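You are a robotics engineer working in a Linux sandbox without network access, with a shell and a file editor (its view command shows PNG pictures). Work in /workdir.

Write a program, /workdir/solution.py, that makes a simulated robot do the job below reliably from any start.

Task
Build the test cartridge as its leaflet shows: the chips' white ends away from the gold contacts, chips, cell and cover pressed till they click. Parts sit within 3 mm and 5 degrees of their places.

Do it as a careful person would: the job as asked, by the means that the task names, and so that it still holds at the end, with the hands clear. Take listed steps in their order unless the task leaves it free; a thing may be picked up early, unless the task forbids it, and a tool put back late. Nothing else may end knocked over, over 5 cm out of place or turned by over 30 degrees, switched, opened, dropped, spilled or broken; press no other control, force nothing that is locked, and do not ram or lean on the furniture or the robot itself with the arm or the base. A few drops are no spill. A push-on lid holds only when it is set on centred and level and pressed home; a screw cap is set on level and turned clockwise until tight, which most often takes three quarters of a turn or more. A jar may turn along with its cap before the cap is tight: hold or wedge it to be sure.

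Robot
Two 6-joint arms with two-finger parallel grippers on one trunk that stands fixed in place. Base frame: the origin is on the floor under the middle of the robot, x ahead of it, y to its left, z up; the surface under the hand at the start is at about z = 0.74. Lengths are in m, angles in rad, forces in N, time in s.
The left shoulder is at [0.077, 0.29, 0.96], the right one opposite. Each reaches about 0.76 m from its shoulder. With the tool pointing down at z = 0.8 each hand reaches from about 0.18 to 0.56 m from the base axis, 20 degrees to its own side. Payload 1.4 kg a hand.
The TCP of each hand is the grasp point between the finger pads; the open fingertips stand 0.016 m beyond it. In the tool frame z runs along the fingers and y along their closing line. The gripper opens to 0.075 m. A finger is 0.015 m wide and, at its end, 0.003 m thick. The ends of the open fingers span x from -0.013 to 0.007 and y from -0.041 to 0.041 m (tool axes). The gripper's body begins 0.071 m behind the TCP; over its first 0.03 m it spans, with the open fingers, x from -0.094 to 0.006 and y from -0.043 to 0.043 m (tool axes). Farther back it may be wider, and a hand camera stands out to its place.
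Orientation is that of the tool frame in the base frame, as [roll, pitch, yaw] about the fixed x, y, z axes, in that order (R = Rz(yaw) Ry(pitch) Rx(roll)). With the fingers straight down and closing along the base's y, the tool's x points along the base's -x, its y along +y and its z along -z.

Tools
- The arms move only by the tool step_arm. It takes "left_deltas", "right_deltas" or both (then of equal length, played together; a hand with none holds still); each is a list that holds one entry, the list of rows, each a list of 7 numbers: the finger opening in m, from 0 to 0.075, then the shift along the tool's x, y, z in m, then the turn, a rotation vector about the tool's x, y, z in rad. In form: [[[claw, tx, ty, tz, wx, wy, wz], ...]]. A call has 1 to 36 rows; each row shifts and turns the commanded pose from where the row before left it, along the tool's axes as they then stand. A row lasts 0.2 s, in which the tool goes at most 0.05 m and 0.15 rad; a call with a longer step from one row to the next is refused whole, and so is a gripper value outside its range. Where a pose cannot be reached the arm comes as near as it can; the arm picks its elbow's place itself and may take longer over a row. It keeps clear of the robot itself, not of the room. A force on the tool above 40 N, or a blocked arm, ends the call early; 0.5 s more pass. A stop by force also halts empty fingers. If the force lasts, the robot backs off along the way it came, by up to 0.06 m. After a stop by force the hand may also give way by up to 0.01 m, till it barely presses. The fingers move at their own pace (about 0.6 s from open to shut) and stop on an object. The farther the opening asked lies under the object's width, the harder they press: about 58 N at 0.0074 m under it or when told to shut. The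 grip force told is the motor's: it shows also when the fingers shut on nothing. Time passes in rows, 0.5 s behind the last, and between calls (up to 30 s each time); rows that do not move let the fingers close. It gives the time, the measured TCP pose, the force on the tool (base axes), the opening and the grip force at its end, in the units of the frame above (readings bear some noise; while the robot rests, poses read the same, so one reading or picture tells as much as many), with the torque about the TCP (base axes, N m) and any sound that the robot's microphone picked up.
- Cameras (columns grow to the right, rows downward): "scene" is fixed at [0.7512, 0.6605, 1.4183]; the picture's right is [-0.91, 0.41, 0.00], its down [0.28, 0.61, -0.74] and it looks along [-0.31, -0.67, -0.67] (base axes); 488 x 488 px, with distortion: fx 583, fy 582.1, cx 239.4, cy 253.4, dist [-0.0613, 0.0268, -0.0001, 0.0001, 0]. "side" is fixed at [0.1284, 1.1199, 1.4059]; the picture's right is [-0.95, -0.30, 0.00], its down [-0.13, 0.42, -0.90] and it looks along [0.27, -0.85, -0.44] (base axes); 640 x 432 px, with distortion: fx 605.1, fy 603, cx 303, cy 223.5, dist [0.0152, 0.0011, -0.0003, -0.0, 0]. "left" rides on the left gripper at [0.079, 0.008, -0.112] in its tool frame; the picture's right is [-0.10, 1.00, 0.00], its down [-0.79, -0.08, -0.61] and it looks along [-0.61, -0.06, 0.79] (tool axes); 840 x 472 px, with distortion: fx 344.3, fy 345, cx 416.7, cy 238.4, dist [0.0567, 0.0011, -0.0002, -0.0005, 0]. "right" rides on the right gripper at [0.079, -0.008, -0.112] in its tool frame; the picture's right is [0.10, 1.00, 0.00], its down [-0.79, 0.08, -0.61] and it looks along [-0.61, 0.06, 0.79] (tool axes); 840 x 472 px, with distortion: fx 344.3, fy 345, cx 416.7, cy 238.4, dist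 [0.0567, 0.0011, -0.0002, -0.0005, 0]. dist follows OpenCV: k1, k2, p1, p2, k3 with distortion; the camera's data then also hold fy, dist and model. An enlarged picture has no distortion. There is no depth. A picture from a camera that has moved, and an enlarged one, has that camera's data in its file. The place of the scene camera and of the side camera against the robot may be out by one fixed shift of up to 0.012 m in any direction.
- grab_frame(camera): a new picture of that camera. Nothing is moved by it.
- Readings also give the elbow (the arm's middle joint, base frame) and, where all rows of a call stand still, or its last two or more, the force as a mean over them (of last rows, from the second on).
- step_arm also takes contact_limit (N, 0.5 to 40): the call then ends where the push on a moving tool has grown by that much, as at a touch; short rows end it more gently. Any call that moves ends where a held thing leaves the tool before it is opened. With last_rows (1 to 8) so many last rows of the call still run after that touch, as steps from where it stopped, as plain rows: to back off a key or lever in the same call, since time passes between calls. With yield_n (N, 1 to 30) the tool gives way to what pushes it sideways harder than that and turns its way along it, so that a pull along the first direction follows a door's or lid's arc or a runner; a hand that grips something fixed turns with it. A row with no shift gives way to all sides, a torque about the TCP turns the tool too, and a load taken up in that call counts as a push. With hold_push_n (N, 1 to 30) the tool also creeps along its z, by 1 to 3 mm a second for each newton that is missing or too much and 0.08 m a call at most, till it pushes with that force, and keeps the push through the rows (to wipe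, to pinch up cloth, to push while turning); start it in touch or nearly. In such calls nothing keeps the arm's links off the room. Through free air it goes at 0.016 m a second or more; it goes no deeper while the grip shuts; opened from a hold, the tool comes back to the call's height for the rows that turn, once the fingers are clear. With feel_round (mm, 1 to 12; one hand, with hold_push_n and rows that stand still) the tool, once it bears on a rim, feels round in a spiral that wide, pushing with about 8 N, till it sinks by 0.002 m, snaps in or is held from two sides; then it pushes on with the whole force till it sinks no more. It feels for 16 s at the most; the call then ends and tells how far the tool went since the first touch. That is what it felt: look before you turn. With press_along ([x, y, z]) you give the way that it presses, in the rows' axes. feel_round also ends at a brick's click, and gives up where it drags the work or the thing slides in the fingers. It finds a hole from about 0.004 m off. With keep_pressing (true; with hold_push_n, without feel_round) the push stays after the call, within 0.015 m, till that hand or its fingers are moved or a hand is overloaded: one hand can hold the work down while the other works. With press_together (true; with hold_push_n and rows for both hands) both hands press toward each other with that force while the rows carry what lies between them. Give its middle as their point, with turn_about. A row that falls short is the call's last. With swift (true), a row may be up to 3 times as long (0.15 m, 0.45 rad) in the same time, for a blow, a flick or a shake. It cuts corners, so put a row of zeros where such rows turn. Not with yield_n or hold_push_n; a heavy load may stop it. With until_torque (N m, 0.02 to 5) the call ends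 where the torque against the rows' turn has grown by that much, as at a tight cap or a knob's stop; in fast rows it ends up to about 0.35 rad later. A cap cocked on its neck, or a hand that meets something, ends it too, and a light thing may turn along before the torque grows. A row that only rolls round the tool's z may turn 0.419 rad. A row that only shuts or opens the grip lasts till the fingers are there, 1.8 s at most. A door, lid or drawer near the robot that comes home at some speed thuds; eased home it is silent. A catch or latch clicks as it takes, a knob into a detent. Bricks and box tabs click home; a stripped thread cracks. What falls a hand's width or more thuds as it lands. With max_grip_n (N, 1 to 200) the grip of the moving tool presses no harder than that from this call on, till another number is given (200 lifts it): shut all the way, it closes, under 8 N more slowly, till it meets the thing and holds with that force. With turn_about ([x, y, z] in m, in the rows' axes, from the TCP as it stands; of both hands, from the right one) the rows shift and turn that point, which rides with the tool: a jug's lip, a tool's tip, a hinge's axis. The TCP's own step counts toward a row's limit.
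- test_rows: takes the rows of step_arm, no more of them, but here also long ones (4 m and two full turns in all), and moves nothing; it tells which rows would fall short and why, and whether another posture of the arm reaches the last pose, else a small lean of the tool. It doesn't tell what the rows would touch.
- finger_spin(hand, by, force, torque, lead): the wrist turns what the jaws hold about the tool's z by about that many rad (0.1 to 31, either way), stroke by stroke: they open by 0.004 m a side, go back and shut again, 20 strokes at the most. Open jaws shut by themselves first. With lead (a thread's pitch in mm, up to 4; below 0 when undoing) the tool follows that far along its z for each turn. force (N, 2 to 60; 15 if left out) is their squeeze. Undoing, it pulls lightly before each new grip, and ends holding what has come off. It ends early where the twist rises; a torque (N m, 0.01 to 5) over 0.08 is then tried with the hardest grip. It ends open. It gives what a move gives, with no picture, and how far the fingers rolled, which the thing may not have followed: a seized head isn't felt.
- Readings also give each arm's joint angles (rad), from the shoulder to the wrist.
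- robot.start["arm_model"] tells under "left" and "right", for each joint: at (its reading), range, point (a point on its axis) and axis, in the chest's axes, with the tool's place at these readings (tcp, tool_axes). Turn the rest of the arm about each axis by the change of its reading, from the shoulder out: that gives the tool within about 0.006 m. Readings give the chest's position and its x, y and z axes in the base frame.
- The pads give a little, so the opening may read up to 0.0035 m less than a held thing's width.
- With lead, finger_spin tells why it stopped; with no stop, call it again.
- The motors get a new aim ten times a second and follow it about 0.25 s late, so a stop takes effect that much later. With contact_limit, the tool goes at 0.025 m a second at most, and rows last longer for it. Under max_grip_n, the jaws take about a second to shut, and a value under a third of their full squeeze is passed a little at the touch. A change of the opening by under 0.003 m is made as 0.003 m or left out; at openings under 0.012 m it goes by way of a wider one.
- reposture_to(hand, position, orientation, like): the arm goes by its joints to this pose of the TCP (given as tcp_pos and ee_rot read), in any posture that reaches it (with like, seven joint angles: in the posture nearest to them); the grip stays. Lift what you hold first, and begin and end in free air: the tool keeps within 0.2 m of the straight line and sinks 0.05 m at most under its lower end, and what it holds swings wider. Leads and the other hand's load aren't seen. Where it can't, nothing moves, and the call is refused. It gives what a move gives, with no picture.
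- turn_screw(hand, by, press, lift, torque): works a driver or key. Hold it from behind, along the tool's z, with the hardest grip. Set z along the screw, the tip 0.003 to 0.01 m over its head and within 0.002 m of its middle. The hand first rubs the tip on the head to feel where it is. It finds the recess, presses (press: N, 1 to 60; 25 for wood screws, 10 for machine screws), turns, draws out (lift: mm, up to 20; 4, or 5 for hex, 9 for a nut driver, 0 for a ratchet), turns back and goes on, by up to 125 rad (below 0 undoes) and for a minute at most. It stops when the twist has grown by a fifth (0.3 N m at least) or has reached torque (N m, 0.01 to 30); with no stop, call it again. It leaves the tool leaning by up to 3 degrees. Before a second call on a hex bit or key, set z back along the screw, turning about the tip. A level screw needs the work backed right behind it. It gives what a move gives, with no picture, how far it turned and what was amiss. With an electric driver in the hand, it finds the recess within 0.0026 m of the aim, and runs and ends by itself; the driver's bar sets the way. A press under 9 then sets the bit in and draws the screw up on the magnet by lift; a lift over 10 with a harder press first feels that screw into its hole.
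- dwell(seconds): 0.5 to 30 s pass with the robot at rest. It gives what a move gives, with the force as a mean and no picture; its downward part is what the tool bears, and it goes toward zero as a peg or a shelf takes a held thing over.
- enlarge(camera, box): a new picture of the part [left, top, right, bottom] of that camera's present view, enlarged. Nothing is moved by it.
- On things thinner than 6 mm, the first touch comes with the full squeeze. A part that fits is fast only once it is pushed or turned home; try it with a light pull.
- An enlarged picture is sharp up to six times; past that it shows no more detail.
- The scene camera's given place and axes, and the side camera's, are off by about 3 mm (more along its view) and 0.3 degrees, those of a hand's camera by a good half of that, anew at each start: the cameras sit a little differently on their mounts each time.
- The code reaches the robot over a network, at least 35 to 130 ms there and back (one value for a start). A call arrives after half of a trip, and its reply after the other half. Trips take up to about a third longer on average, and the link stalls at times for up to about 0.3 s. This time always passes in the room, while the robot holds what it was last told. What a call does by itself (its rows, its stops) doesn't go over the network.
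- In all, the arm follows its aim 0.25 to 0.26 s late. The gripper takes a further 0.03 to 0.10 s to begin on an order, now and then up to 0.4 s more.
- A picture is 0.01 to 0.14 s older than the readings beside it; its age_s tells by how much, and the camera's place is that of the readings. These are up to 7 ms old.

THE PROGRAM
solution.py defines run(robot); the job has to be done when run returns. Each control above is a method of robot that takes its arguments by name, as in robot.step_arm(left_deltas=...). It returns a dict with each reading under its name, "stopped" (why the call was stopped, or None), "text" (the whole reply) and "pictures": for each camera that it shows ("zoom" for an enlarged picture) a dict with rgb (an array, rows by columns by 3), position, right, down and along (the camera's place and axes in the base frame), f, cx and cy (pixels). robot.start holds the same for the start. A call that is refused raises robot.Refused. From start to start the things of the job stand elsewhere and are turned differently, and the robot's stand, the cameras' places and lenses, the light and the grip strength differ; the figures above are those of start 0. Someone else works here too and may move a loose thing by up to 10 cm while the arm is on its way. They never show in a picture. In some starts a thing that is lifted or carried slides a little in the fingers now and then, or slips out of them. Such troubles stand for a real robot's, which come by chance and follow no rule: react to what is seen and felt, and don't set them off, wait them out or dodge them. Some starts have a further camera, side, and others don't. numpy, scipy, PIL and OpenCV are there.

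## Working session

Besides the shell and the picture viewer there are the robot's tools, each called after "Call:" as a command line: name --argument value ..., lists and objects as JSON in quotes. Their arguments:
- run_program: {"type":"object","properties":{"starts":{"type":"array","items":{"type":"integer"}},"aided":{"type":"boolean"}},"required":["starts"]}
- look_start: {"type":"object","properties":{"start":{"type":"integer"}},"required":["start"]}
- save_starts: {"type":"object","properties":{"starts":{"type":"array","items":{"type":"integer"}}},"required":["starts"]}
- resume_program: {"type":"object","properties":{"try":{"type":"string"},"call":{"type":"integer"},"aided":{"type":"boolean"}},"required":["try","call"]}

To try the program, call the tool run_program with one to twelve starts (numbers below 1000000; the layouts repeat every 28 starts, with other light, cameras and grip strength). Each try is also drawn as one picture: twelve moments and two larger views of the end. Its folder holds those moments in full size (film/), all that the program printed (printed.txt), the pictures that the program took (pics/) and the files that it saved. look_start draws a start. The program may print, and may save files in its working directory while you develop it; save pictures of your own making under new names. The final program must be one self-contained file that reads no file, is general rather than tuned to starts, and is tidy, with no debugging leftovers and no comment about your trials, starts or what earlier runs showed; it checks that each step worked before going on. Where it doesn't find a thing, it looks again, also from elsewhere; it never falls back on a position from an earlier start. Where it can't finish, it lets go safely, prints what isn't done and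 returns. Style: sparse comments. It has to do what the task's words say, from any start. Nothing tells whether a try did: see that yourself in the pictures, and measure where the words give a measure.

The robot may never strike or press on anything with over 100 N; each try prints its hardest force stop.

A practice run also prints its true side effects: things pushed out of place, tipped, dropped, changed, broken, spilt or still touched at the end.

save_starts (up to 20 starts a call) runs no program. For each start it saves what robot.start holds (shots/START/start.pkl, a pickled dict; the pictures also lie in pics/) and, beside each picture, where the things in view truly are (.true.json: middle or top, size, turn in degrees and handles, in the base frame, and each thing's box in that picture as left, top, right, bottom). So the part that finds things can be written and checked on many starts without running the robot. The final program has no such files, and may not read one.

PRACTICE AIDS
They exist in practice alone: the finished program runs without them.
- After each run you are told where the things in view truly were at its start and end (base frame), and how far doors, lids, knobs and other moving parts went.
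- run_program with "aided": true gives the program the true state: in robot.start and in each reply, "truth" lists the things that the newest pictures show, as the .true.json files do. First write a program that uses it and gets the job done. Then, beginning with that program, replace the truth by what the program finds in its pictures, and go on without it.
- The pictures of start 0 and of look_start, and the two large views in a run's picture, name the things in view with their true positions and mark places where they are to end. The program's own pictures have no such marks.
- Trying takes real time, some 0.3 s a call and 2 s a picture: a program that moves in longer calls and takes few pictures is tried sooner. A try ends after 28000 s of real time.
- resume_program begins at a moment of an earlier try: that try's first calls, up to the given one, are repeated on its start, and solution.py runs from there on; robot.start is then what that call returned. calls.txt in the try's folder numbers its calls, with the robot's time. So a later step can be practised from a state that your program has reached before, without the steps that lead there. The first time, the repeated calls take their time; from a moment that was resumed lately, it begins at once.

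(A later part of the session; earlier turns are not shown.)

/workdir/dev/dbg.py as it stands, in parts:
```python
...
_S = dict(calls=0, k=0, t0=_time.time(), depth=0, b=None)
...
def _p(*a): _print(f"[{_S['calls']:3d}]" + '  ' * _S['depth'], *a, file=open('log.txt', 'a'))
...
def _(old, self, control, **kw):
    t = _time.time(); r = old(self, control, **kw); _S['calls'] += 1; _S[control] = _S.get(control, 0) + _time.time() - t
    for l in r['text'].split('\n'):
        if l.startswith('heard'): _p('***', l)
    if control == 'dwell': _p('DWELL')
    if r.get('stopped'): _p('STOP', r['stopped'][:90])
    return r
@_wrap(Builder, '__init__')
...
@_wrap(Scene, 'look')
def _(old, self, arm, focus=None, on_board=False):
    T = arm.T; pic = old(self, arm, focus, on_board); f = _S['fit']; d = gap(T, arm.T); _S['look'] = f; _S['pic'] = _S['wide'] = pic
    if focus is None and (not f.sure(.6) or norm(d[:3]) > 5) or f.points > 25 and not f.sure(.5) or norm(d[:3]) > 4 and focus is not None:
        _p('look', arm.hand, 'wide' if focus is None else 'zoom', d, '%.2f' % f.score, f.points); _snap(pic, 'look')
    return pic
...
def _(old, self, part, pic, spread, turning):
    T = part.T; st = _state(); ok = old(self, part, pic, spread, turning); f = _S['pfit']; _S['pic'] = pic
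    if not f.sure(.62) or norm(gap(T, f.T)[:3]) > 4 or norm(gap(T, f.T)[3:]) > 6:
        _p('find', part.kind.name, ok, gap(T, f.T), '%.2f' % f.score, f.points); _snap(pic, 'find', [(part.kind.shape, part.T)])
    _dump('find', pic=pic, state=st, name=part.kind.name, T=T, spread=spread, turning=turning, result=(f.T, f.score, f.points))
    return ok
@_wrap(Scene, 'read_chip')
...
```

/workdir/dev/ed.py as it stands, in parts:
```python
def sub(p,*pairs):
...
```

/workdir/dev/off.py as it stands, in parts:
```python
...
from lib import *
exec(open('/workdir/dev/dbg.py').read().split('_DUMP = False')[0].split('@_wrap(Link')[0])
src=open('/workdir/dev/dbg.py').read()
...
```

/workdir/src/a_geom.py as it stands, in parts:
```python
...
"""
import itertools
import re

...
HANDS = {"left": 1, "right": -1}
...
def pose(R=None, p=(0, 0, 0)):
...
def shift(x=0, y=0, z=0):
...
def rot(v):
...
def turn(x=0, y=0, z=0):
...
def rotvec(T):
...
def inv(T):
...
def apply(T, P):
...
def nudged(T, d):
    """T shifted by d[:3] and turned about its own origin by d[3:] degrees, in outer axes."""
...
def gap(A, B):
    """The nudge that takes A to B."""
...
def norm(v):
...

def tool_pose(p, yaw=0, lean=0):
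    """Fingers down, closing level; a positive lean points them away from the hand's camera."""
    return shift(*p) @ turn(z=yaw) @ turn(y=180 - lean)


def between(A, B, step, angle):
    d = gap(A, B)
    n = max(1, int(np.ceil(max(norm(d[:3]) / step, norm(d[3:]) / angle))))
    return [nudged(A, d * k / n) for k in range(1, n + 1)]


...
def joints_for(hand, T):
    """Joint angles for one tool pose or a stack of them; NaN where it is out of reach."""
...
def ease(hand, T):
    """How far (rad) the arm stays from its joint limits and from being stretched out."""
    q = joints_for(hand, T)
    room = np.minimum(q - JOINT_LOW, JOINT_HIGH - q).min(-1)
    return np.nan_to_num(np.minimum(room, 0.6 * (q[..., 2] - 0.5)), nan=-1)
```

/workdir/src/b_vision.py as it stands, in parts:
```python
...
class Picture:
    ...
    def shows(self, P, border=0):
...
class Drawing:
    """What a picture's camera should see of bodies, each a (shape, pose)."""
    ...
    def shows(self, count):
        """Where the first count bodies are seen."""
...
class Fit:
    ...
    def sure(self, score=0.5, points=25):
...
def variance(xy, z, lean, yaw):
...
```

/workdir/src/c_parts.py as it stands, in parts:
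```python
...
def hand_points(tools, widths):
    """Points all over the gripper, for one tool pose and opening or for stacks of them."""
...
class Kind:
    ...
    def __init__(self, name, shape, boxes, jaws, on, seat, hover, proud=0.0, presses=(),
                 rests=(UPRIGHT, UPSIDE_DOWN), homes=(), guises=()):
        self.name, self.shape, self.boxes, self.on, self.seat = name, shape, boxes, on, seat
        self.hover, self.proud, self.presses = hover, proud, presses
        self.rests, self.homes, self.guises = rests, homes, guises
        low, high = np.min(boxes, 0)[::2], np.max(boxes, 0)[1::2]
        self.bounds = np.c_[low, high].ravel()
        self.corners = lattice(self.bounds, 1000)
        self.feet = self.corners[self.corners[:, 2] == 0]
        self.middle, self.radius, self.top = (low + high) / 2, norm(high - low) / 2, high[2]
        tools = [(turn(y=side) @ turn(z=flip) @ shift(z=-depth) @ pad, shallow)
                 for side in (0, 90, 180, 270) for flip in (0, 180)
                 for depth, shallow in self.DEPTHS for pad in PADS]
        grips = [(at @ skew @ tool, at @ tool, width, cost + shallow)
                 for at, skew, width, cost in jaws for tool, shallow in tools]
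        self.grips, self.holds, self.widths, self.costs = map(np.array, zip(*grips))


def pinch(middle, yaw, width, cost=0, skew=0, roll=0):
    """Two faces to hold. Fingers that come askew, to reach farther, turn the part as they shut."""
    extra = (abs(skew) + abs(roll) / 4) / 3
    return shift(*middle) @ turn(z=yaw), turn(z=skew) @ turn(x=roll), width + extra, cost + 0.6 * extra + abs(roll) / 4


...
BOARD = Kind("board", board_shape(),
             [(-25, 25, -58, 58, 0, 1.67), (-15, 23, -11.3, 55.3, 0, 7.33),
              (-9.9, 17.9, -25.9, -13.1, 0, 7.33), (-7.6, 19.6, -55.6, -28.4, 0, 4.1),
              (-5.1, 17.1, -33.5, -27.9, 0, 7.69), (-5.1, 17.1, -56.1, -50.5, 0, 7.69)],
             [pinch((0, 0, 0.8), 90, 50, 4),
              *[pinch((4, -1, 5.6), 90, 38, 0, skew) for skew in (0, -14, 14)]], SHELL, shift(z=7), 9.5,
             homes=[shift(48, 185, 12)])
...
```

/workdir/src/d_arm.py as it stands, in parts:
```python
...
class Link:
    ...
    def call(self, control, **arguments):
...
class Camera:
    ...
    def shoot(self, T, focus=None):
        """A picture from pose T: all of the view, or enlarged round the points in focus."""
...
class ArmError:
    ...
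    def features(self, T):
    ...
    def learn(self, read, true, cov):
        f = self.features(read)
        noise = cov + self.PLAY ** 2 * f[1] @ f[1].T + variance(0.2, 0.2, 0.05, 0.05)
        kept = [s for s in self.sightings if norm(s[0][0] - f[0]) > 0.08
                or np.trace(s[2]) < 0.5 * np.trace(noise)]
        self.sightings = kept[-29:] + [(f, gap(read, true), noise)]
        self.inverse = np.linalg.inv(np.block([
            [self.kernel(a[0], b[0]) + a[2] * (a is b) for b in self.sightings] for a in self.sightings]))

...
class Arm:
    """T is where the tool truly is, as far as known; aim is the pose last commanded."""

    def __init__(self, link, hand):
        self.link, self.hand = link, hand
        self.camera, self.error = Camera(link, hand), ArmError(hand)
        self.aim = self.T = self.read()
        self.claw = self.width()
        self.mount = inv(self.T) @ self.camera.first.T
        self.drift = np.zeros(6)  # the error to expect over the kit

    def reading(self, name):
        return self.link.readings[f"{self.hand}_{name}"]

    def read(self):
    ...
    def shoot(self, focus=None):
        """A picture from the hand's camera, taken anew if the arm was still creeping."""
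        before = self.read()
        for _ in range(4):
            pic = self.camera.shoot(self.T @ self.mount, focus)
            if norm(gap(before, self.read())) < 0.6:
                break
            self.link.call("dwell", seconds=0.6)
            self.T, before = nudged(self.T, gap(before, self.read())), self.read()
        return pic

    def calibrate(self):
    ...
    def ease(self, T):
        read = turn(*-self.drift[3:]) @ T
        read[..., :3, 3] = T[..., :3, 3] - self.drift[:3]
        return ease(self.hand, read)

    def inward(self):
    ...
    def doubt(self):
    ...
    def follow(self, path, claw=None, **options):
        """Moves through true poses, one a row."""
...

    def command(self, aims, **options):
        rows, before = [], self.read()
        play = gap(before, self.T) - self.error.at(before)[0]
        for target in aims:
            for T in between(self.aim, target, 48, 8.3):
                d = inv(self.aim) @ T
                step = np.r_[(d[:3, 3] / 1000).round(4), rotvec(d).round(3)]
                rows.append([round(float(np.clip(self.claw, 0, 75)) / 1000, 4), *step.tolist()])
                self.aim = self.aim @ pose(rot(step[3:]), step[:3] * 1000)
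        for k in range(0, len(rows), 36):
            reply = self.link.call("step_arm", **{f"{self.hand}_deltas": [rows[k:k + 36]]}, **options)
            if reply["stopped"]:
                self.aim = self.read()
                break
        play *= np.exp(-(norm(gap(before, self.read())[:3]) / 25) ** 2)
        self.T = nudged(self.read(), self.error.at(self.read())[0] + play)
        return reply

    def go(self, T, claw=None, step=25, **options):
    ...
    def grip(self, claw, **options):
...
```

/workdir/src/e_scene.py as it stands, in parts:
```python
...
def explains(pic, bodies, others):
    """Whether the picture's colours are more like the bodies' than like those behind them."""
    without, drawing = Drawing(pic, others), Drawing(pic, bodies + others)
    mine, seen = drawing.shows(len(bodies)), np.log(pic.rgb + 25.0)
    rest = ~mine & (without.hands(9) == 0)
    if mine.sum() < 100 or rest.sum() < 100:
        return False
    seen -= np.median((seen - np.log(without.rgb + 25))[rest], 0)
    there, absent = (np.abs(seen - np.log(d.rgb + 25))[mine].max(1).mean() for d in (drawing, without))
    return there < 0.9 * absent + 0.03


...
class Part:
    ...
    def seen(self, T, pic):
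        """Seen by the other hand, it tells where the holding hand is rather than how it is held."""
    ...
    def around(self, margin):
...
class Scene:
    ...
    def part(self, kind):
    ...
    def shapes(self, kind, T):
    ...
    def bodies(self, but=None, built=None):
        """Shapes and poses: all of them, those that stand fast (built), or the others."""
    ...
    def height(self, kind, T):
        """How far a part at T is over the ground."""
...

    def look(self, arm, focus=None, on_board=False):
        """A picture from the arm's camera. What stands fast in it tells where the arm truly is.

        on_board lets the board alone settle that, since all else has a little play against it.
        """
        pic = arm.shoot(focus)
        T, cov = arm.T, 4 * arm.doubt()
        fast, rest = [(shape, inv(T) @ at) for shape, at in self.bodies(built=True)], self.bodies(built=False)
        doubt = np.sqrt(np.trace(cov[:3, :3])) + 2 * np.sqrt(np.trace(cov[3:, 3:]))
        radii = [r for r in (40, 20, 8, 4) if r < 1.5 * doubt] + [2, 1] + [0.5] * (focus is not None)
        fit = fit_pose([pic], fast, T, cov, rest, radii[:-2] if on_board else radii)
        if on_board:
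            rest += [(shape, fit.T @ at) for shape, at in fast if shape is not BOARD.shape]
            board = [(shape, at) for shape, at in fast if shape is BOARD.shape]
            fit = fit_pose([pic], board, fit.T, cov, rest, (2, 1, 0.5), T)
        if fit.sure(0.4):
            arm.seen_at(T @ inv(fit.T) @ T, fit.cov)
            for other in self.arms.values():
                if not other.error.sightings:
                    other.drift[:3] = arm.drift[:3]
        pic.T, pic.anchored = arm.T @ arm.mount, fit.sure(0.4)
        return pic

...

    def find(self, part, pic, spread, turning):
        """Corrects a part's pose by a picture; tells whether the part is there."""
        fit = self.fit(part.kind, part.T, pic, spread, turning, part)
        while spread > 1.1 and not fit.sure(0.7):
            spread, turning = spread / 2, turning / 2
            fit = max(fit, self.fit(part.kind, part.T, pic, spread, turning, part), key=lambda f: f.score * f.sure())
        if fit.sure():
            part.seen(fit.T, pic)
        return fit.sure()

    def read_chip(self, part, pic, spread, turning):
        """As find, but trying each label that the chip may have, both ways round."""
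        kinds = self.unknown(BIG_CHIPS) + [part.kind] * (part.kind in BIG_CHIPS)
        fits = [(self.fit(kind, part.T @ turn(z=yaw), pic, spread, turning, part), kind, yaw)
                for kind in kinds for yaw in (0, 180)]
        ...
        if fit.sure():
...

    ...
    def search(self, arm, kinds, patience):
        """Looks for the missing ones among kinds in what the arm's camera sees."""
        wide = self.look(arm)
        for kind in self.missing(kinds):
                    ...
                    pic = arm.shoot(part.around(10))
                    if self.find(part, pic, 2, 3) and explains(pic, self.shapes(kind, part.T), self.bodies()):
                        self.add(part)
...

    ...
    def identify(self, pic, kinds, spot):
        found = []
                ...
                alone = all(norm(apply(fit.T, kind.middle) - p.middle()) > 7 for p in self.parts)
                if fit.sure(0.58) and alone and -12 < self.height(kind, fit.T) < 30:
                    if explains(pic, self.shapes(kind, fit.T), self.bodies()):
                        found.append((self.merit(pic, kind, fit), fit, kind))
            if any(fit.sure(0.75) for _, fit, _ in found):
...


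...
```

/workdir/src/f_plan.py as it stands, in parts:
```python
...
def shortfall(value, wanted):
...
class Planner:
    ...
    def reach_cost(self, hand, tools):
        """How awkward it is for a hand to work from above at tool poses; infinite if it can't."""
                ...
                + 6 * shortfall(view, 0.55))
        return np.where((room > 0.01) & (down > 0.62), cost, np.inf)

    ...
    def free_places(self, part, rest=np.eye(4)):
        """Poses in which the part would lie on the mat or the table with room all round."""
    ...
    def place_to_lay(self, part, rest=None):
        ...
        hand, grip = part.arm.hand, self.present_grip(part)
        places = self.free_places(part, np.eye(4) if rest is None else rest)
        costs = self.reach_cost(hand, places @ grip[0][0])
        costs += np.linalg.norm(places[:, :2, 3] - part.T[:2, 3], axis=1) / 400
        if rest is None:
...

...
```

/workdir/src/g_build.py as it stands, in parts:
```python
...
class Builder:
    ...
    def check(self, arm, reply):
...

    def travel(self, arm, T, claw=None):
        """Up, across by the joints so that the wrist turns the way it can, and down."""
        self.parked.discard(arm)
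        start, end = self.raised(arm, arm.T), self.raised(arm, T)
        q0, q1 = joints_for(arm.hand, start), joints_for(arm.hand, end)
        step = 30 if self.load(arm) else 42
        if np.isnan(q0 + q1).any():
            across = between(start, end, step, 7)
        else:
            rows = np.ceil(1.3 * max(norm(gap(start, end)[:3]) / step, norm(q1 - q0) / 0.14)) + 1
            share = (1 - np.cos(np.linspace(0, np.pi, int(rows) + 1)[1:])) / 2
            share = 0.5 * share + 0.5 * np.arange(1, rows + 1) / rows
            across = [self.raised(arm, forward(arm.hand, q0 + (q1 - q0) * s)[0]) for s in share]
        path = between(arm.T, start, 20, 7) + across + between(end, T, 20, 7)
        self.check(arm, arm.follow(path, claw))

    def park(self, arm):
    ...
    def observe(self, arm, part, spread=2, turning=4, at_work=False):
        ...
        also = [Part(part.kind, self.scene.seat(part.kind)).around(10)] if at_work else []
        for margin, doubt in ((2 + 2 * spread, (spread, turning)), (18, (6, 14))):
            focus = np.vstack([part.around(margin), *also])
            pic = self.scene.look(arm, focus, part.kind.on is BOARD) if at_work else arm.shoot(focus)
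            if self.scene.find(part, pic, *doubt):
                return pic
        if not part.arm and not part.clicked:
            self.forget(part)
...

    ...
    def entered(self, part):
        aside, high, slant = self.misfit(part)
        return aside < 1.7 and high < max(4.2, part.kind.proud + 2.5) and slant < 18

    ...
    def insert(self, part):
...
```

```bash
cd /workdir && cat > /tmp/e4.py <<'EOF'
import sys; sys.path.insert(0,'/workdir/dev')
from ed import sub
sub('src/a_geom.py',
'''def between(A, B, step, angle):
    d = gap(A, B)
    n = max(1, int(''','''def between(A, B, step, angle, least=1):
    d = gap(A, B)
    n = max(least, int(''',
'''    return np.nan_to_num(np.minimum(room, 0.6 * (q[..., 2] - 0.5)), nan=-1)''',
'''    bend = q[..., 2] - 0.5
    return np.nan_to_num(np.minimum(room, 1.2 * bend * np.abs(bend)), nan=-1)''',
'''def tool_pose(''','''def swivelled(T, angles):
    """One pose or a stack of them, each turned about its own origin."""
    turned = turn(*angles) @ T
    turned[..., :3, 3] = T[..., :3, 3]
    return turned


def tool_pose(''')
sub('src/d_arm.py',
'''        f = self.features(read)
        noise =''','''        f, error = self.features(read), gap(read, true)
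        noise =''',
'''        kept = [s for s in self.sightings if norm(s[0][0] - f[0]) > 0.08
                or np.trace(s[2]) < 0.5 * np.trace(noise)]
        self.sightings = kept[-29:] + [(f, gap(read, true), noise)]
''','''        kept = [s for s in self.sightings for apart in [norm(s[0][0] - f[0])]
                if (apart > 0.08 or np.trace(s[2]) < 0.5 * np.trace(noise))
                and norm((s[1] - error) * [1, 1, 1, 3, 3, 3]) < 7 + 30 * apart]
        self.sightings = kept[-29:] + [(f, error, noise)]
''',
'''    """T is where the tool truly is, as far as known; aim is the pose last commanded."""

''','''    """T is where the tool truly is, as far as known; aim is the pose last commanded."""

    SETTLING = 0.007  # rad a row: how fast the links take up a change in their errors

''',
'''        self.drift = np.zeros(6)  # the error to expect over the kit
''','''        self.drift = np.zeros(6)  # the error to expect over the kit
        self.cut_short = self.adrift = False  # a move cut short leaves the robot's own aim in doubt
''',
'''        """A picture from the hand's camera, taken anew if the arm was still creeping."""
        before = self.read()
        for _ in range(4):
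            pic = self.camera.shoot(self.T @ self.mount, focus)
            if norm(gap(before, self.read())) < 0.6:
                break
            self.link.call("dwell", seconds=0.6)
            self.T, before = nudged(self.T, gap(before, self.read())), self.read()
        return pic
''','''        return self.camera.shoot(self.T @ self.mount, focus)
''',
'''        read = turn(*-self.drift[3:]) @ T
        read[..., :3, 3] = T[..., :3, 3] - self.drift[:3]
        return ease(self.hand, read)
''','''        true = shift(*-self.drift[:3]) @ T
        return np.minimum(ease(self.hand, true), ease(self.hand, swivelled(true, -self.drift[3:])))
''',
'''    def command(self, aims, **options):
        rows, before = [], self.read()
        play = gap(before, self.T) - self.error.at(before)[0]
        for target in aims:
            for T in between(self.aim, target, 48, 8.3):
                d = inv(self.aim) @ T
                step = np.r_[(d[:3, 3] / 1000).round(4), rotvec(d).round(3)]
                rows.append([round(float(np.clip(self.claw, 0, 75)) / 1000, 4), *step.tolist()])
                self.aim = self.aim @ pose(rot(step[3:]), step[:3] * 1000)
        for k in range(0, len(rows), 36):
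            reply = self.link.call("step_arm", **{f"{self.hand}_deltas": [rows[k:k + 36]]}, **options)
            if reply["stopped"]:
                self.aim = self.read()
                break
        play *= np.exp(-(norm(gap(before, self.read())[:3]) / 25) ** 2)
        self.T = nudged(self.read(), self.error.at(self.read())[0] + play)
        return reply
''','''    def rows_to(self, aims):
        """Rows through the aims, slower where the arm is so stretched that its errors change fast."""
        poses, rows, owed = np.array([self.aim, *aims]), [], 0
        errors = joints_for(self.hand, swivelled(poses, self.drift[3:])) - joints_for(self.hand, poses)
        changes = np.nan_to_num(np.abs(np.diff(errors, axis=0)).max(1) / self.SETTLING, nan=4).clip(0, 12)
        for target, change in zip(aims, changes):
            steps = between(self.aim, target, 48, 8.3, max(1, int(owed + change - 2)))
            owed = max(0, owed + change - len(steps))
            for T in steps:
                d = inv(self.aim) @ T
                step = np.r_[(d[:3, 3] / 1000).round(4), rotvec(d).round(3)]
                rows.append([round(float(np.clip(self.claw, 0, 75)) / 1000, 4), *step.tolist()])
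                self.aim = self.aim @ pose(rot(step[3:]), step[:3] * 1000)
        return rows

    def command(self, aims, **options):
        rows, before = self.rows_to(aims), self.read()
        play = gap(before, self.T) - self.error.at(before)[0]
        for k in range(0, len(rows), 36):
            reply = self.link.call("step_arm", **{f"{self.hand}_deltas": [rows[k:k + 36]]}, **options)
            self.cut_short = bool(reply["stopped"]) or "out of reach" in reply["text"]
            if self.cut_short:
                self.aim, self.adrift = self.read(), True
                break
        play *= np.exp(-(norm(gap(before, self.read())[:3]) / 25) ** 2)
        self.T = nudged(self.read(), self.error.at(self.read())[0] + play)
        return reply

    def restate_aim(self):
        """In free air: makes the robot's aim the same as ours again."""
        with contextlib.suppress(self.link.robot.Refused):
            self.link.call("reposture_to", hand=self.hand, like=self.reading("joint angles"),
                           position=(self.aim[:3, 3] / 1000).tolist(),
                           orientation=Rotation.from_matrix(self.aim[:3, :3]).as_euler("xyz").tolist())
            self.T, self.adrift = nudged(self.read(), self.error.at(self.read())[0]), False
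''')
sub('src/a_geom.py','import itertools\n','import contextlib\nimport itertools\n')
sub('src/c_parts.py',
'''        grips = [(at @ skew @ tool, at @ tool, width, cost + shallow)
                 for at, skew, width, cost in jaws''','''        grips = [(before @ tool, after @ tool, width, cost + shallow)
                 for before, after, width, cost in jaws''',
'''    extra = (abs(skew) + abs(roll) / 4) / 3
    return shift(*middle) @ turn(z=yaw), turn(z=skew) @ turn(x=roll), width + extra, cost + 0.6 * extra + abs(roll) / 4
''','''    before, after = (shift(*middle) @ turn(z=angle) @ turn(x=roll) for angle in (yaw + skew, yaw))
    return before, after, width + abs(skew) / 4 + abs(roll) / 10, cost + abs(skew) / 6 + abs(roll) / 3
''','for skew in (0, -14, 14)]]','for skew in (0, -8, 8, -15, 15)]]')
sub('src/e_scene.py',
'''    def look(self, arm, focus=None, on_board=False):''','''    def locate(self, arm, slack=0):
        """Wide looks, till the hand is found and no longer creeps."""
        for _ in range(4):
            before = arm.T
            pic = self.look(arm, slack=slack)
            if norm(gap(before, arm.T)[:3]) < 4 and (pic.anchored or slack):
                break
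            slack = 10
            self.link.call("dwell", seconds=1)
        return pic

    def look(self, arm, focus=None, on_board=False, slack=0):''',
'''        T, cov = arm.T, 4 * arm.doubt()
''','''        T, cov = arm.T, 4 * arm.doubt() + slack ** 2 * variance(1, 1, 0.2, 0.2)
''',
'''    def find(self, part, pic, spread, turning):
        """Corrects a part's pose by a picture; tells whether the part is there."""
        fit = self.fit(part.kind, part.T, pic, spread, turning, part)
''','''    def believable(self, pic, kind, fit):
        return fit.sure(0.8, 80) or fit.sure() and explains(pic, self.shapes(kind, fit.T), self.bodies())

    def find(self, part, pic, spread, turning):
        """Corrects a part's pose by a picture, if the part is there; gives the fit."""
        fit = self.fit(part.kind, part.T, pic, spread, turning, part)
''',
'''            part.seen(fit.T, pic)
        return fit.sure()

    def read_chip''','''            part.seen(fit.T, pic)
        return fit

    def read_chip''',
'"""As find, but trying each label that the chip may have, both ways round."""','"""Whether the chip is there, with any label that it may have, either way round."""',
'wide = self.look(arm)','wide = self.locate(arm)',
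'''if self.find(part, pic, 2, 3) and explains(pic, self.shapes(kind, part.T), self.bodies()):''','''if self.believable(pic, kind, self.find(part, pic, 2, 3)):''',
'''                if fit.sure(0.58) and alone and -12 < self.height(kind, fit.T) < 30:
                    if explains(pic, self.shapes(kind, fit.T), self.bodies()):
''','''                if fit.sure(0.62, 40) and alone and -12 < self.height(kind, fit.T) < 30:
                    if self.believable(pic, kind, fit) and in_the_open(pic, (kind.shape, fit.T), self.bodies()):
''',
'''    there, absent = (np.abs(seen - np.log(d.rgb + 25))[mine].max(1).mean() for d in (drawing, without))
    return there < 0.9 * absent + 0.03
''','''    there, absent = ((seen - np.log(d.rgb + 25))[mine] for d in (drawing, without))
    there -= np.median(there).clip(-0.2, 0.2)
    return np.abs(there).max(1).mean() < 0.85 * np.abs(absent).max(1).mean() + 0.03


def in_the_open(pic, body, others):
    return Drawing(pic, [body] + others).shows(1).sum() > 0.45 * Drawing(pic, [body]).shows(1).sum()
''')
sub('src/f_plan.py',
'np.where((room > 0.01) &','np.where((room > 0.003) &',
'''        places = self.free_places(part, np.eye(4) if rest is None else rest)
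        costs = self.reach_cost(hand, places @ grip[0][0])
''','''        lying = np.eye(4) if rest is None else rest
        tips = hand_points(lying @ grip[0][0], grip[1][0])[:, 2].min()
        drop = shortfall(tips, apply(lying, part.kind.corners)[:, 2].min() + 0.6)
        places = shift(z=drop) @ self.free_places(part, lying)
        costs = self.reach_cost(hand, places @ grip[0][0]) + (drop if drop < 5 else np.inf)
''')
s=open('/workdir/src/g_build.py').read()
import re
s=re.sub(r'self\.scene\.look\((arm|taker)\)',r'self.scene.locate(\1)',s);open('/workdir/src/g_build.py','w').write(s)
sub('src/g_build.py',
'''    def travel(self, arm, T, claw=None):
        """Up, across by the joints so that the wrist turns the way it can, and down."""
        self.parked.discard(arm)
        start, end''','''    def travel(self, arm, T, claw=None):
        """Goes to T, by way of an easy posture if the direct way is barred."""
        self.parked.discard(arm)
        self.check(arm, arm.follow(self.route(arm, T), claw))
        if arm.cut_short and norm(gap(arm.T, T)) > 20:
            for goal in (tool_pose((330, 300 * HANDS[arm.hand], 900)), T):
                self.check(arm, arm.follow(self.route(arm, goal)))
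        if arm.adrift:
            arm.restate_aim()

    def route(self, arm, T):
        """Up, across by the joints so that the wrist turns the way it can, and down."""
        start, end''',
'''        path = between(arm.T, start, 20, 7) + across + between(end, T, 20, 7)
        self.check(arm, arm.follow(path, claw))
''','''        return between(arm.T, start, 20, 7) + across + between(end, T, 20, 7)
''',
'''        for margin, doubt in ((2 + 2 * spread, (spread, turning)), (18, (6, 14))):
            focus = np.vstack([part.around(margin), *also])
            pic = self.scene.look(arm, focus, part.kind.on is BOARD) if at_work else arm.shoot(focus)
            if self.scene.find(part, pic, *doubt):
                return pic
''','''        for again, margin, doubt in ((False, 2 + 2 * spread, (spread, turning)), (True, 18, (6, 14))):
            if again and (at_work or part.arm is not arm):
                self.scene.locate(arm, 10)
            focus = np.vstack([part.around(margin), *also])
            pic = self.scene.look(arm, focus, part.kind.on is BOARD) if at_work else arm.shoot(focus)
            if (again or pic.anchored or not at_work) and self.scene.find(part, pic, *doubt).sure():
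                return pic
''',
'high < max(4.2, part.kind.proud + 2.5)','high < (5.9 if part.kind.presses else 4.2)')
sub('dev/dbg.py',
'''        if l.startswith('heard'): _p('***', l)
    if control == 'dwell': _p('DWELL')
''','''        if l.startswith('heard'): _p('***', l)
        elif control in ('step_arm', 'reposture_to') and not l.startswith(('left_', 'right_', 'chest', 'time', 'right joints', 'left joints', 'stopped')): _p('TEXT', l[:230])
    if control == 'reposture_to': _p('RESTATE')
''',
'''def _(old, self, arm, focus=None, on_board=False):
    T = arm.T; pic = old(self, arm, focus, on_board);''','''def _(old, self, arm, focus=None, on_board=False, slack=0):
    T = arm.T; pic = old(self, arm, focus, on_board, slack);''',
"_p('look', arm.hand,","_p('look' + ' again' * bool(slack), arm.hand,",
"if focus is None and (not f.sure(.6) or norm(d[:3]) > 5)","if focus is None and (not f.sure(.6) or norm(d[:3]) > 4 or slack and norm(d[:3]) > 1.5)",
"ok = old(self, part, pic, spread, turning); f = _S['pfit']; _S['pic'] = pic","f = old(self, part, pic, spread, turning); ok = f.sure(); _S['pic'] = pic",
'''result=(f.T, f.score, f.points))
    return ok''','''result=(f.T, f.score, f.points))
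    return f''')
EOF
python /tmp/e4.py && ./res.sh 026_start17 180 && cd dev && (for n in 10 17 2 9; do python plantest.py $n; done) | grep -E "cover|board|FAIL|NO"
```

```text
2154 solution.py
10 board         PICK l 4.3 w40 yaw  98 lean -30 SEAT l 2.3 w40 yaw  98 lean -30 (0.7s)
10 cover         PICK r 5.7 w58 yaw  90 lean  14 SEAT r 0.6 w58 yaw  90 lean  14 PRESS l yaw   0 lean  20 s15 (1.4s)
17 board         PICK l 3.2 w41 yaw 105 lean -19 SEAT l 0.1 w41 yaw 105 lean -19 (0.6s)
17 cover         PICK r 10.7 w58 yaw  74 lean  34 SEAT r 3.8 w58 yaw  90 lean  34 PRESS l yaw   0 lean  15 s1 (1.4s)
 2 board         PICK l 5.9 w40 yaw -82 lean  34 SEAT l 2.1 w40 yaw -82 lean  34 (0.6s)
 2 cover         PICK r 10.2 w58 yaw-101 lean -30 LAY [345 -65] -149 PICK r 1.2 w58 yaw -59 lean  20 SEAT r 1.1 w58 yaw  90 lean  20 PRESS r yaw   0 lean  20 s15 (2.5s)
 9 board         PICK l 6.5 w38 yaw  90 lean -35 LAY [345  95] -30 PICK r 0.5 w38 yaw  59 lean  15 SEAT r 0.1 w38 yaw  90 lean  15 (1.2s)
 9 cover         PICK r 5.2 w58 yaw 100 lean   0 SEAT r 0.1 w58 yaw  90 lean   0 PRESS r yaw  90 lean  15 s1 (1.6s)
```

Call:
resume_program --try "026_start17" --call 180

```text
start 17: the program ran to its end; ended at 549 s after 236 calls; force stops 0; side effects: none; picture: runs/033_start17/film.png
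truly, at the start (base frame, m): cartridge board middle [0.573, 0.305, 0.767], turned -90.0 degrees; program chip middle [0.652, 0.357, 0.745], turned -14.0 degrees; picture chip middle [0.444, 0.314, 0.759], turned 60.0 degrees; memory chip middle [0.596, 0.443, 0.745], turned -129.0 degrees; logic chip middle [0.48, -0.005, 0.763], turned -90.0 degrees; coin cell middle [0.48, -0.075, 0.763], turned -90.0 degrees; cartridge cover middle [0.603, 0.012, 0.761], turned -106.0 degrees
truly, at the end (base frame, m): cartridge board middle [0.511, 0.12, 0.762], turned -90.0 degrees; program chip middle [0.515, 0.165, 0.766], turned -90.0 degrees; picture chip middle [0.515, 0.142, 0.766], turned -90.0 degrees; memory chip middle [0.515, 0.119, 0.766], turned -90.0 degrees; logic chip middle [0.515, 0.1, 0.766], turned -90.0 degrees; coin cell middle [0.517, 0.078, 0.765], turned -90.0 degrees; cartridge cover middle [0.511, 0.12, 0.764], turned -90.0 degrees; cartridge bottom shell middle [0.511, 0.12, 0.757], turned -90.0 degrees; cartridge kit board middle [0.525, 0.12, 0.751], turned -90.0 degrees
[186] Trouble: the big chip is not where it was
[416] The cartridge is built.
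```

```bash
cd /workdir; wc -l src/*.py; ls runs | tail -8; cat build.sh; cut -c1-220 runs/033_start17/log.txt | head -120
```

```text
  171 src/a_geom.py
  336 src/b_vision.py
  282 src/c_parts.py
  208 src/d_arm.py
  370 src/e_scene.py
  202 src/f_plan.py
  433 src/g_build.py
 2002 total
026_start9
027_start10
028_start10
029_start10
030_start10
031_start0
032_start0
033_start17
#!/bin/bash
# build.sh [final | extra tail file]: makes solution.py
cd /workdir
cat src/[a-y]_*.py > solution.py
[ "$1" = final ] || cat dev/dbg.py $1 >> solution.py
python -c "import ast;ast.parse(open('solution.py').read())" && wc -l solution.py
[180] PICK big chip [664.7 435.4 761.8] yaw -38 tilt 172 t=253 real=278
[182]   look left wide [0. 0. 0. 0. 0. 0.] 1.00 16
[184]   look again left wide [0. 0. 0. 0. 0. 0.] 1.00 16
[185]   find big chip False [1.2 0.3 9.6 8.9 3.6 4.2] 0.08 33
[186]   find big chip False [ -5.9   3.6  11.    0.1  11.7 -17.1] 0.15 37
[186] Trouble: the big chip is not where it was
[186] RECOVER t=258 real=288
[190] search left [560.8 430.2 879.5] yaw 0 tilt 155
[192] FOUND big chip [663.5 436.4 750.7] yaw -42 tilt 180
[192] identify memory chip [658.4 438.9 740. ] True (1.0s)
[192] PICK big chip [663.5 436.4 750.7] yaw -42 tilt 180 t=271 real=303
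[194]   look left wide [0. 0. 0. 0. 0. 0.] 1.00 4
[196]   look again left wide [0. 0. 0. 0. 0. 0.] 1.00 4
[197]   close left w 36.5 [659.3 430.6 755.6] yaw 48 tilt 134
[201]   home 2 [0.3 1.2 2. ] [-0.3 -0.7 -0.4  0.2 -0.  -0.2] look 1.00
[204]   gripped 35.6 [-0.4 -0.6 -0.2 -0.   0.  -0.2]
[206] HAND_OVER big chip [664.  435.5 763.7] yaw -42 tilt 177 t=286 real=325
[212]   read True big chip -> memory chip [ 1.7 -0.3 -0.9 -2.2  0.7  0.1]
[212]   close right w 15.8 [368.9  36.6 861.3] yaw 51 tilt 103
[216]   home 2 [ 1.4 -2.4 -0. ] [-0.4 -0.8 -0.7 -0.2 -0.2 -0.2] look 0.82
[219]   gripped 14.8 [ 0.   1.9 -0.7 -0.2 -0.  -0.2]
[223] LAY_DOWN memory chip [372.3  57.3 858.6] yaw -175 tilt 82 t=317 real=372
[226]   look right wide [-1.7 -9.9  0.1 -3.1  0.5 -0.7] 0.86 938
[235] PICK memory chip [382.8  53.2 741.9] yaw -45 tilt 0 t=334 real=402
[239]   close left w 36.5 [384.7  53.9 762.5] yaw -135 tilt 170
[243]   home 2 [0.  2.  1.9] [ 0.4 -0.5  0.5  0.1 -0.4 -0.1] look 0.81
[246]   gripped 35.6 [ 0.1 -0.8 -1.6  0.2 -0.   0.3]
[248] INSERT memory chip [384.4  51.7 754.8] yaw -44 tilt 0 t=354 real=426
[259]   home 4 [0.8 1.4 1.8] [-0.6 -0.1 -0.6] [-0.7  0.2  0.3] [-0.5  0.1 -0.1 -0.1  0.   0.2] look 0.90
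[261]   misfit [0.5 4.8 0.3] [-0.5  0.   4.8 -0.  -0.3  0.4]
[265]   *** heard: snap
[266]   bear True [ 3. -1.  5.] [ 2. -1. 12.] [-1. -0. 16.] [-1. -0. 19.] grip 45 [515.5 123.7 785. ] yaw -90 tilt 170
[269] misfit [0.3 1.1 0.4] [-0.1 -0.   1.1  0.3 -0.2  0.5]
[269] PICK logic chip [482.6  -0.1 758.2] yaw -0 tilt 0 t=376 real=495
[272]   close left w 26.4 [482.2   1.5 780.4] yaw -90 tilt 160
[278]   home 3 [0.7 2.9 1.3] [ 0.3 -1.3  0.3] [-0.2 -0.7 -0.3  0.1 -0.1 -0.1] look 0.97
[281]   gripped 25.5 [ 0.2 -1.9 -0.   0.1 -0.2 -0.1]
[283] INSERT logic chip [481.2  -1.5 771.7] yaw -0 tilt 1 t=389 real=522
[292]   home 3 [0.6 2.1 3.1] [-0.6  0.8 -0.3] [ 0.1 -0.5 -0.4  0.   0.  -0.2] look 0.80
[294]   misfit [0.2 4.8 0.1] [ 0.2  0.   4.8  0.  -0.1  0.2]
[296]   *** heard: snap
[297]   bear True [-4.  2.  5.] [-1. -0. 10.] grip 45 [516.3 105.5 786.4] yaw -90 tilt 160
[300] misfit [0.5 1.3 0.5] [ 0.5  0.1  1.3  0.4 -0.1  0.2]
[300] PICK coin cell [482.8 -70.3 761.3] yaw -0 tilt 1 t=405 real=575
[303]   look right wide [-2.5  1.8  2.6  1.  -0.1  0.3] 0.83 177
[306]   close right w 24.6 [482.1 -71.7 779.4] yaw 90 tilt 175
[308]   home 1  [ 0.2 -0.2  2.8  0.1 -0.4 -0.2] look 0.88
[311]   gripped 23.1 [ 0.1 -0.  -0.2  0.2 -0.3  0. ]
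[313] LAY_DOWN coin cell [481.7 -69.7 775.4] yaw 0 tilt 0 t=424 real=609
[322] PICK coin cell [383.6 -85.5 741.8] yaw -15 tilt 0 t=433 real=635
[326]   close left w 24.6 [384.3 -83.9 758.6] yaw -105 tilt 159
[330]   home 2 [2.2 1.6 1.6] [-0.4  0.6  0.3 -0.  -0.  -0.1] look 0.72
[333]   gripped 23.4 [-0.6  0.3 -1.9  0.1 -0.   0.1]
[335] INSERT coin cell [381.1 -87.3 755.6] yaw -15 tilt 3 t=450 real=671
[344]   home 3 [-0.1  2.   2.4] [-0.5  0.6 -0.6] [ 0.2 -0.3 -0.  -0.2 -0.2  0.1] look 0.84
[346]   misfit [1.  0.8 0.5] [ 0.5 -0.9  0.8 -0.3 -0.4 -0. ]
[353]   bear False [1. 0. 3.] [ 3. -2. 12.] [ 1. -0. 16.] [ 1.  1. 22.] [-1.  2. 24.] [-2.  1. 28.] grip 44 [517.8  84.8 780.2] yaw -90 tilt 160
[356] misfit [0.4 1.5 0.4] [ 0.3  0.   1.5 -0.4  0.1 -0.1]
[356] PRESS coin cell [518.3  82.5 763.6] yaw -0 tilt 0 t=472 real=744
[362]   home 2 [0.6 2.3 2.5] [-0.6 -0.7 -0.   0.1 -0.   0.2] look 0.87
[364]   *** heard: snap
[365]   bear True [-5.  2.  4.] [ 2. -0. 12.] grip 0 [516.8  82.4 784.5] yaw -90 tilt 160
[367] PICK cover [605.8  16.6 751.3] yaw -16 tilt 0 t=482 real=766
[371]   close right w 58.0 [591.6 -29.9 774.5] yaw 74 tilt 135
[375]   home 2 [-0.2  1.7  2.9] [-0.7  0.5  1.1  0.   0.2  0.3] look 0.78
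[378]   gripped 57.5 [-0.1  0.7 -0.5  0.2  0.1  0.4]
[380] INSERT cover [604.6  15.4 763.4] yaw -16 tilt 0 t=502 real=806
[385]   look right zoom [ 0.7 -0.8 -0.2 -0.1  0.2  0.1] 0.50 340
[387]   home 2 [ 0.3 -1.9  1.3] [ 0.3 -0.2 -0.7  0.  -0.  -0. ] look 0.55
[389]   misfit [0.7 1.7 0.2] [ 0.5 -0.4  1.7  0.2  0.  -0. ]
[398]   bear False [-1. -1.  4.] [3. 0. 9.] [ 2.  0. 10.] [ 3. -3. 14.] [ 2. -3. 17.] [ 2. -4. 19.] [ 2. -6. 22.] [ 0. -6. 23.] grip 45 [512.9  75.2 778.2] yaw 90 tilt 135
[401] misfit [0.3 1.7 0. ] [ 0.1 -0.3  1.7  0.   0.   0. ]
[401] PRESS cover [512.3 124.1 755.5] yaw -0 tilt 0 t=524 real=866
[408]   home 2 [0.7 1.9 1.1] [ 0.  -0.2 -0.  -0.   0.1 -0.2] look 0.78
[411]   *** heard: snap
[412]   bear True [1. 0. 4.] [ 3. -1. 13.] [-0. -1. 16.] grip 0 [514.  124.1 791. ] yaw -0 tilt 165
[414] RECOVER t=543 real=890
[416] The cartridge is built.
[416] real 897
```

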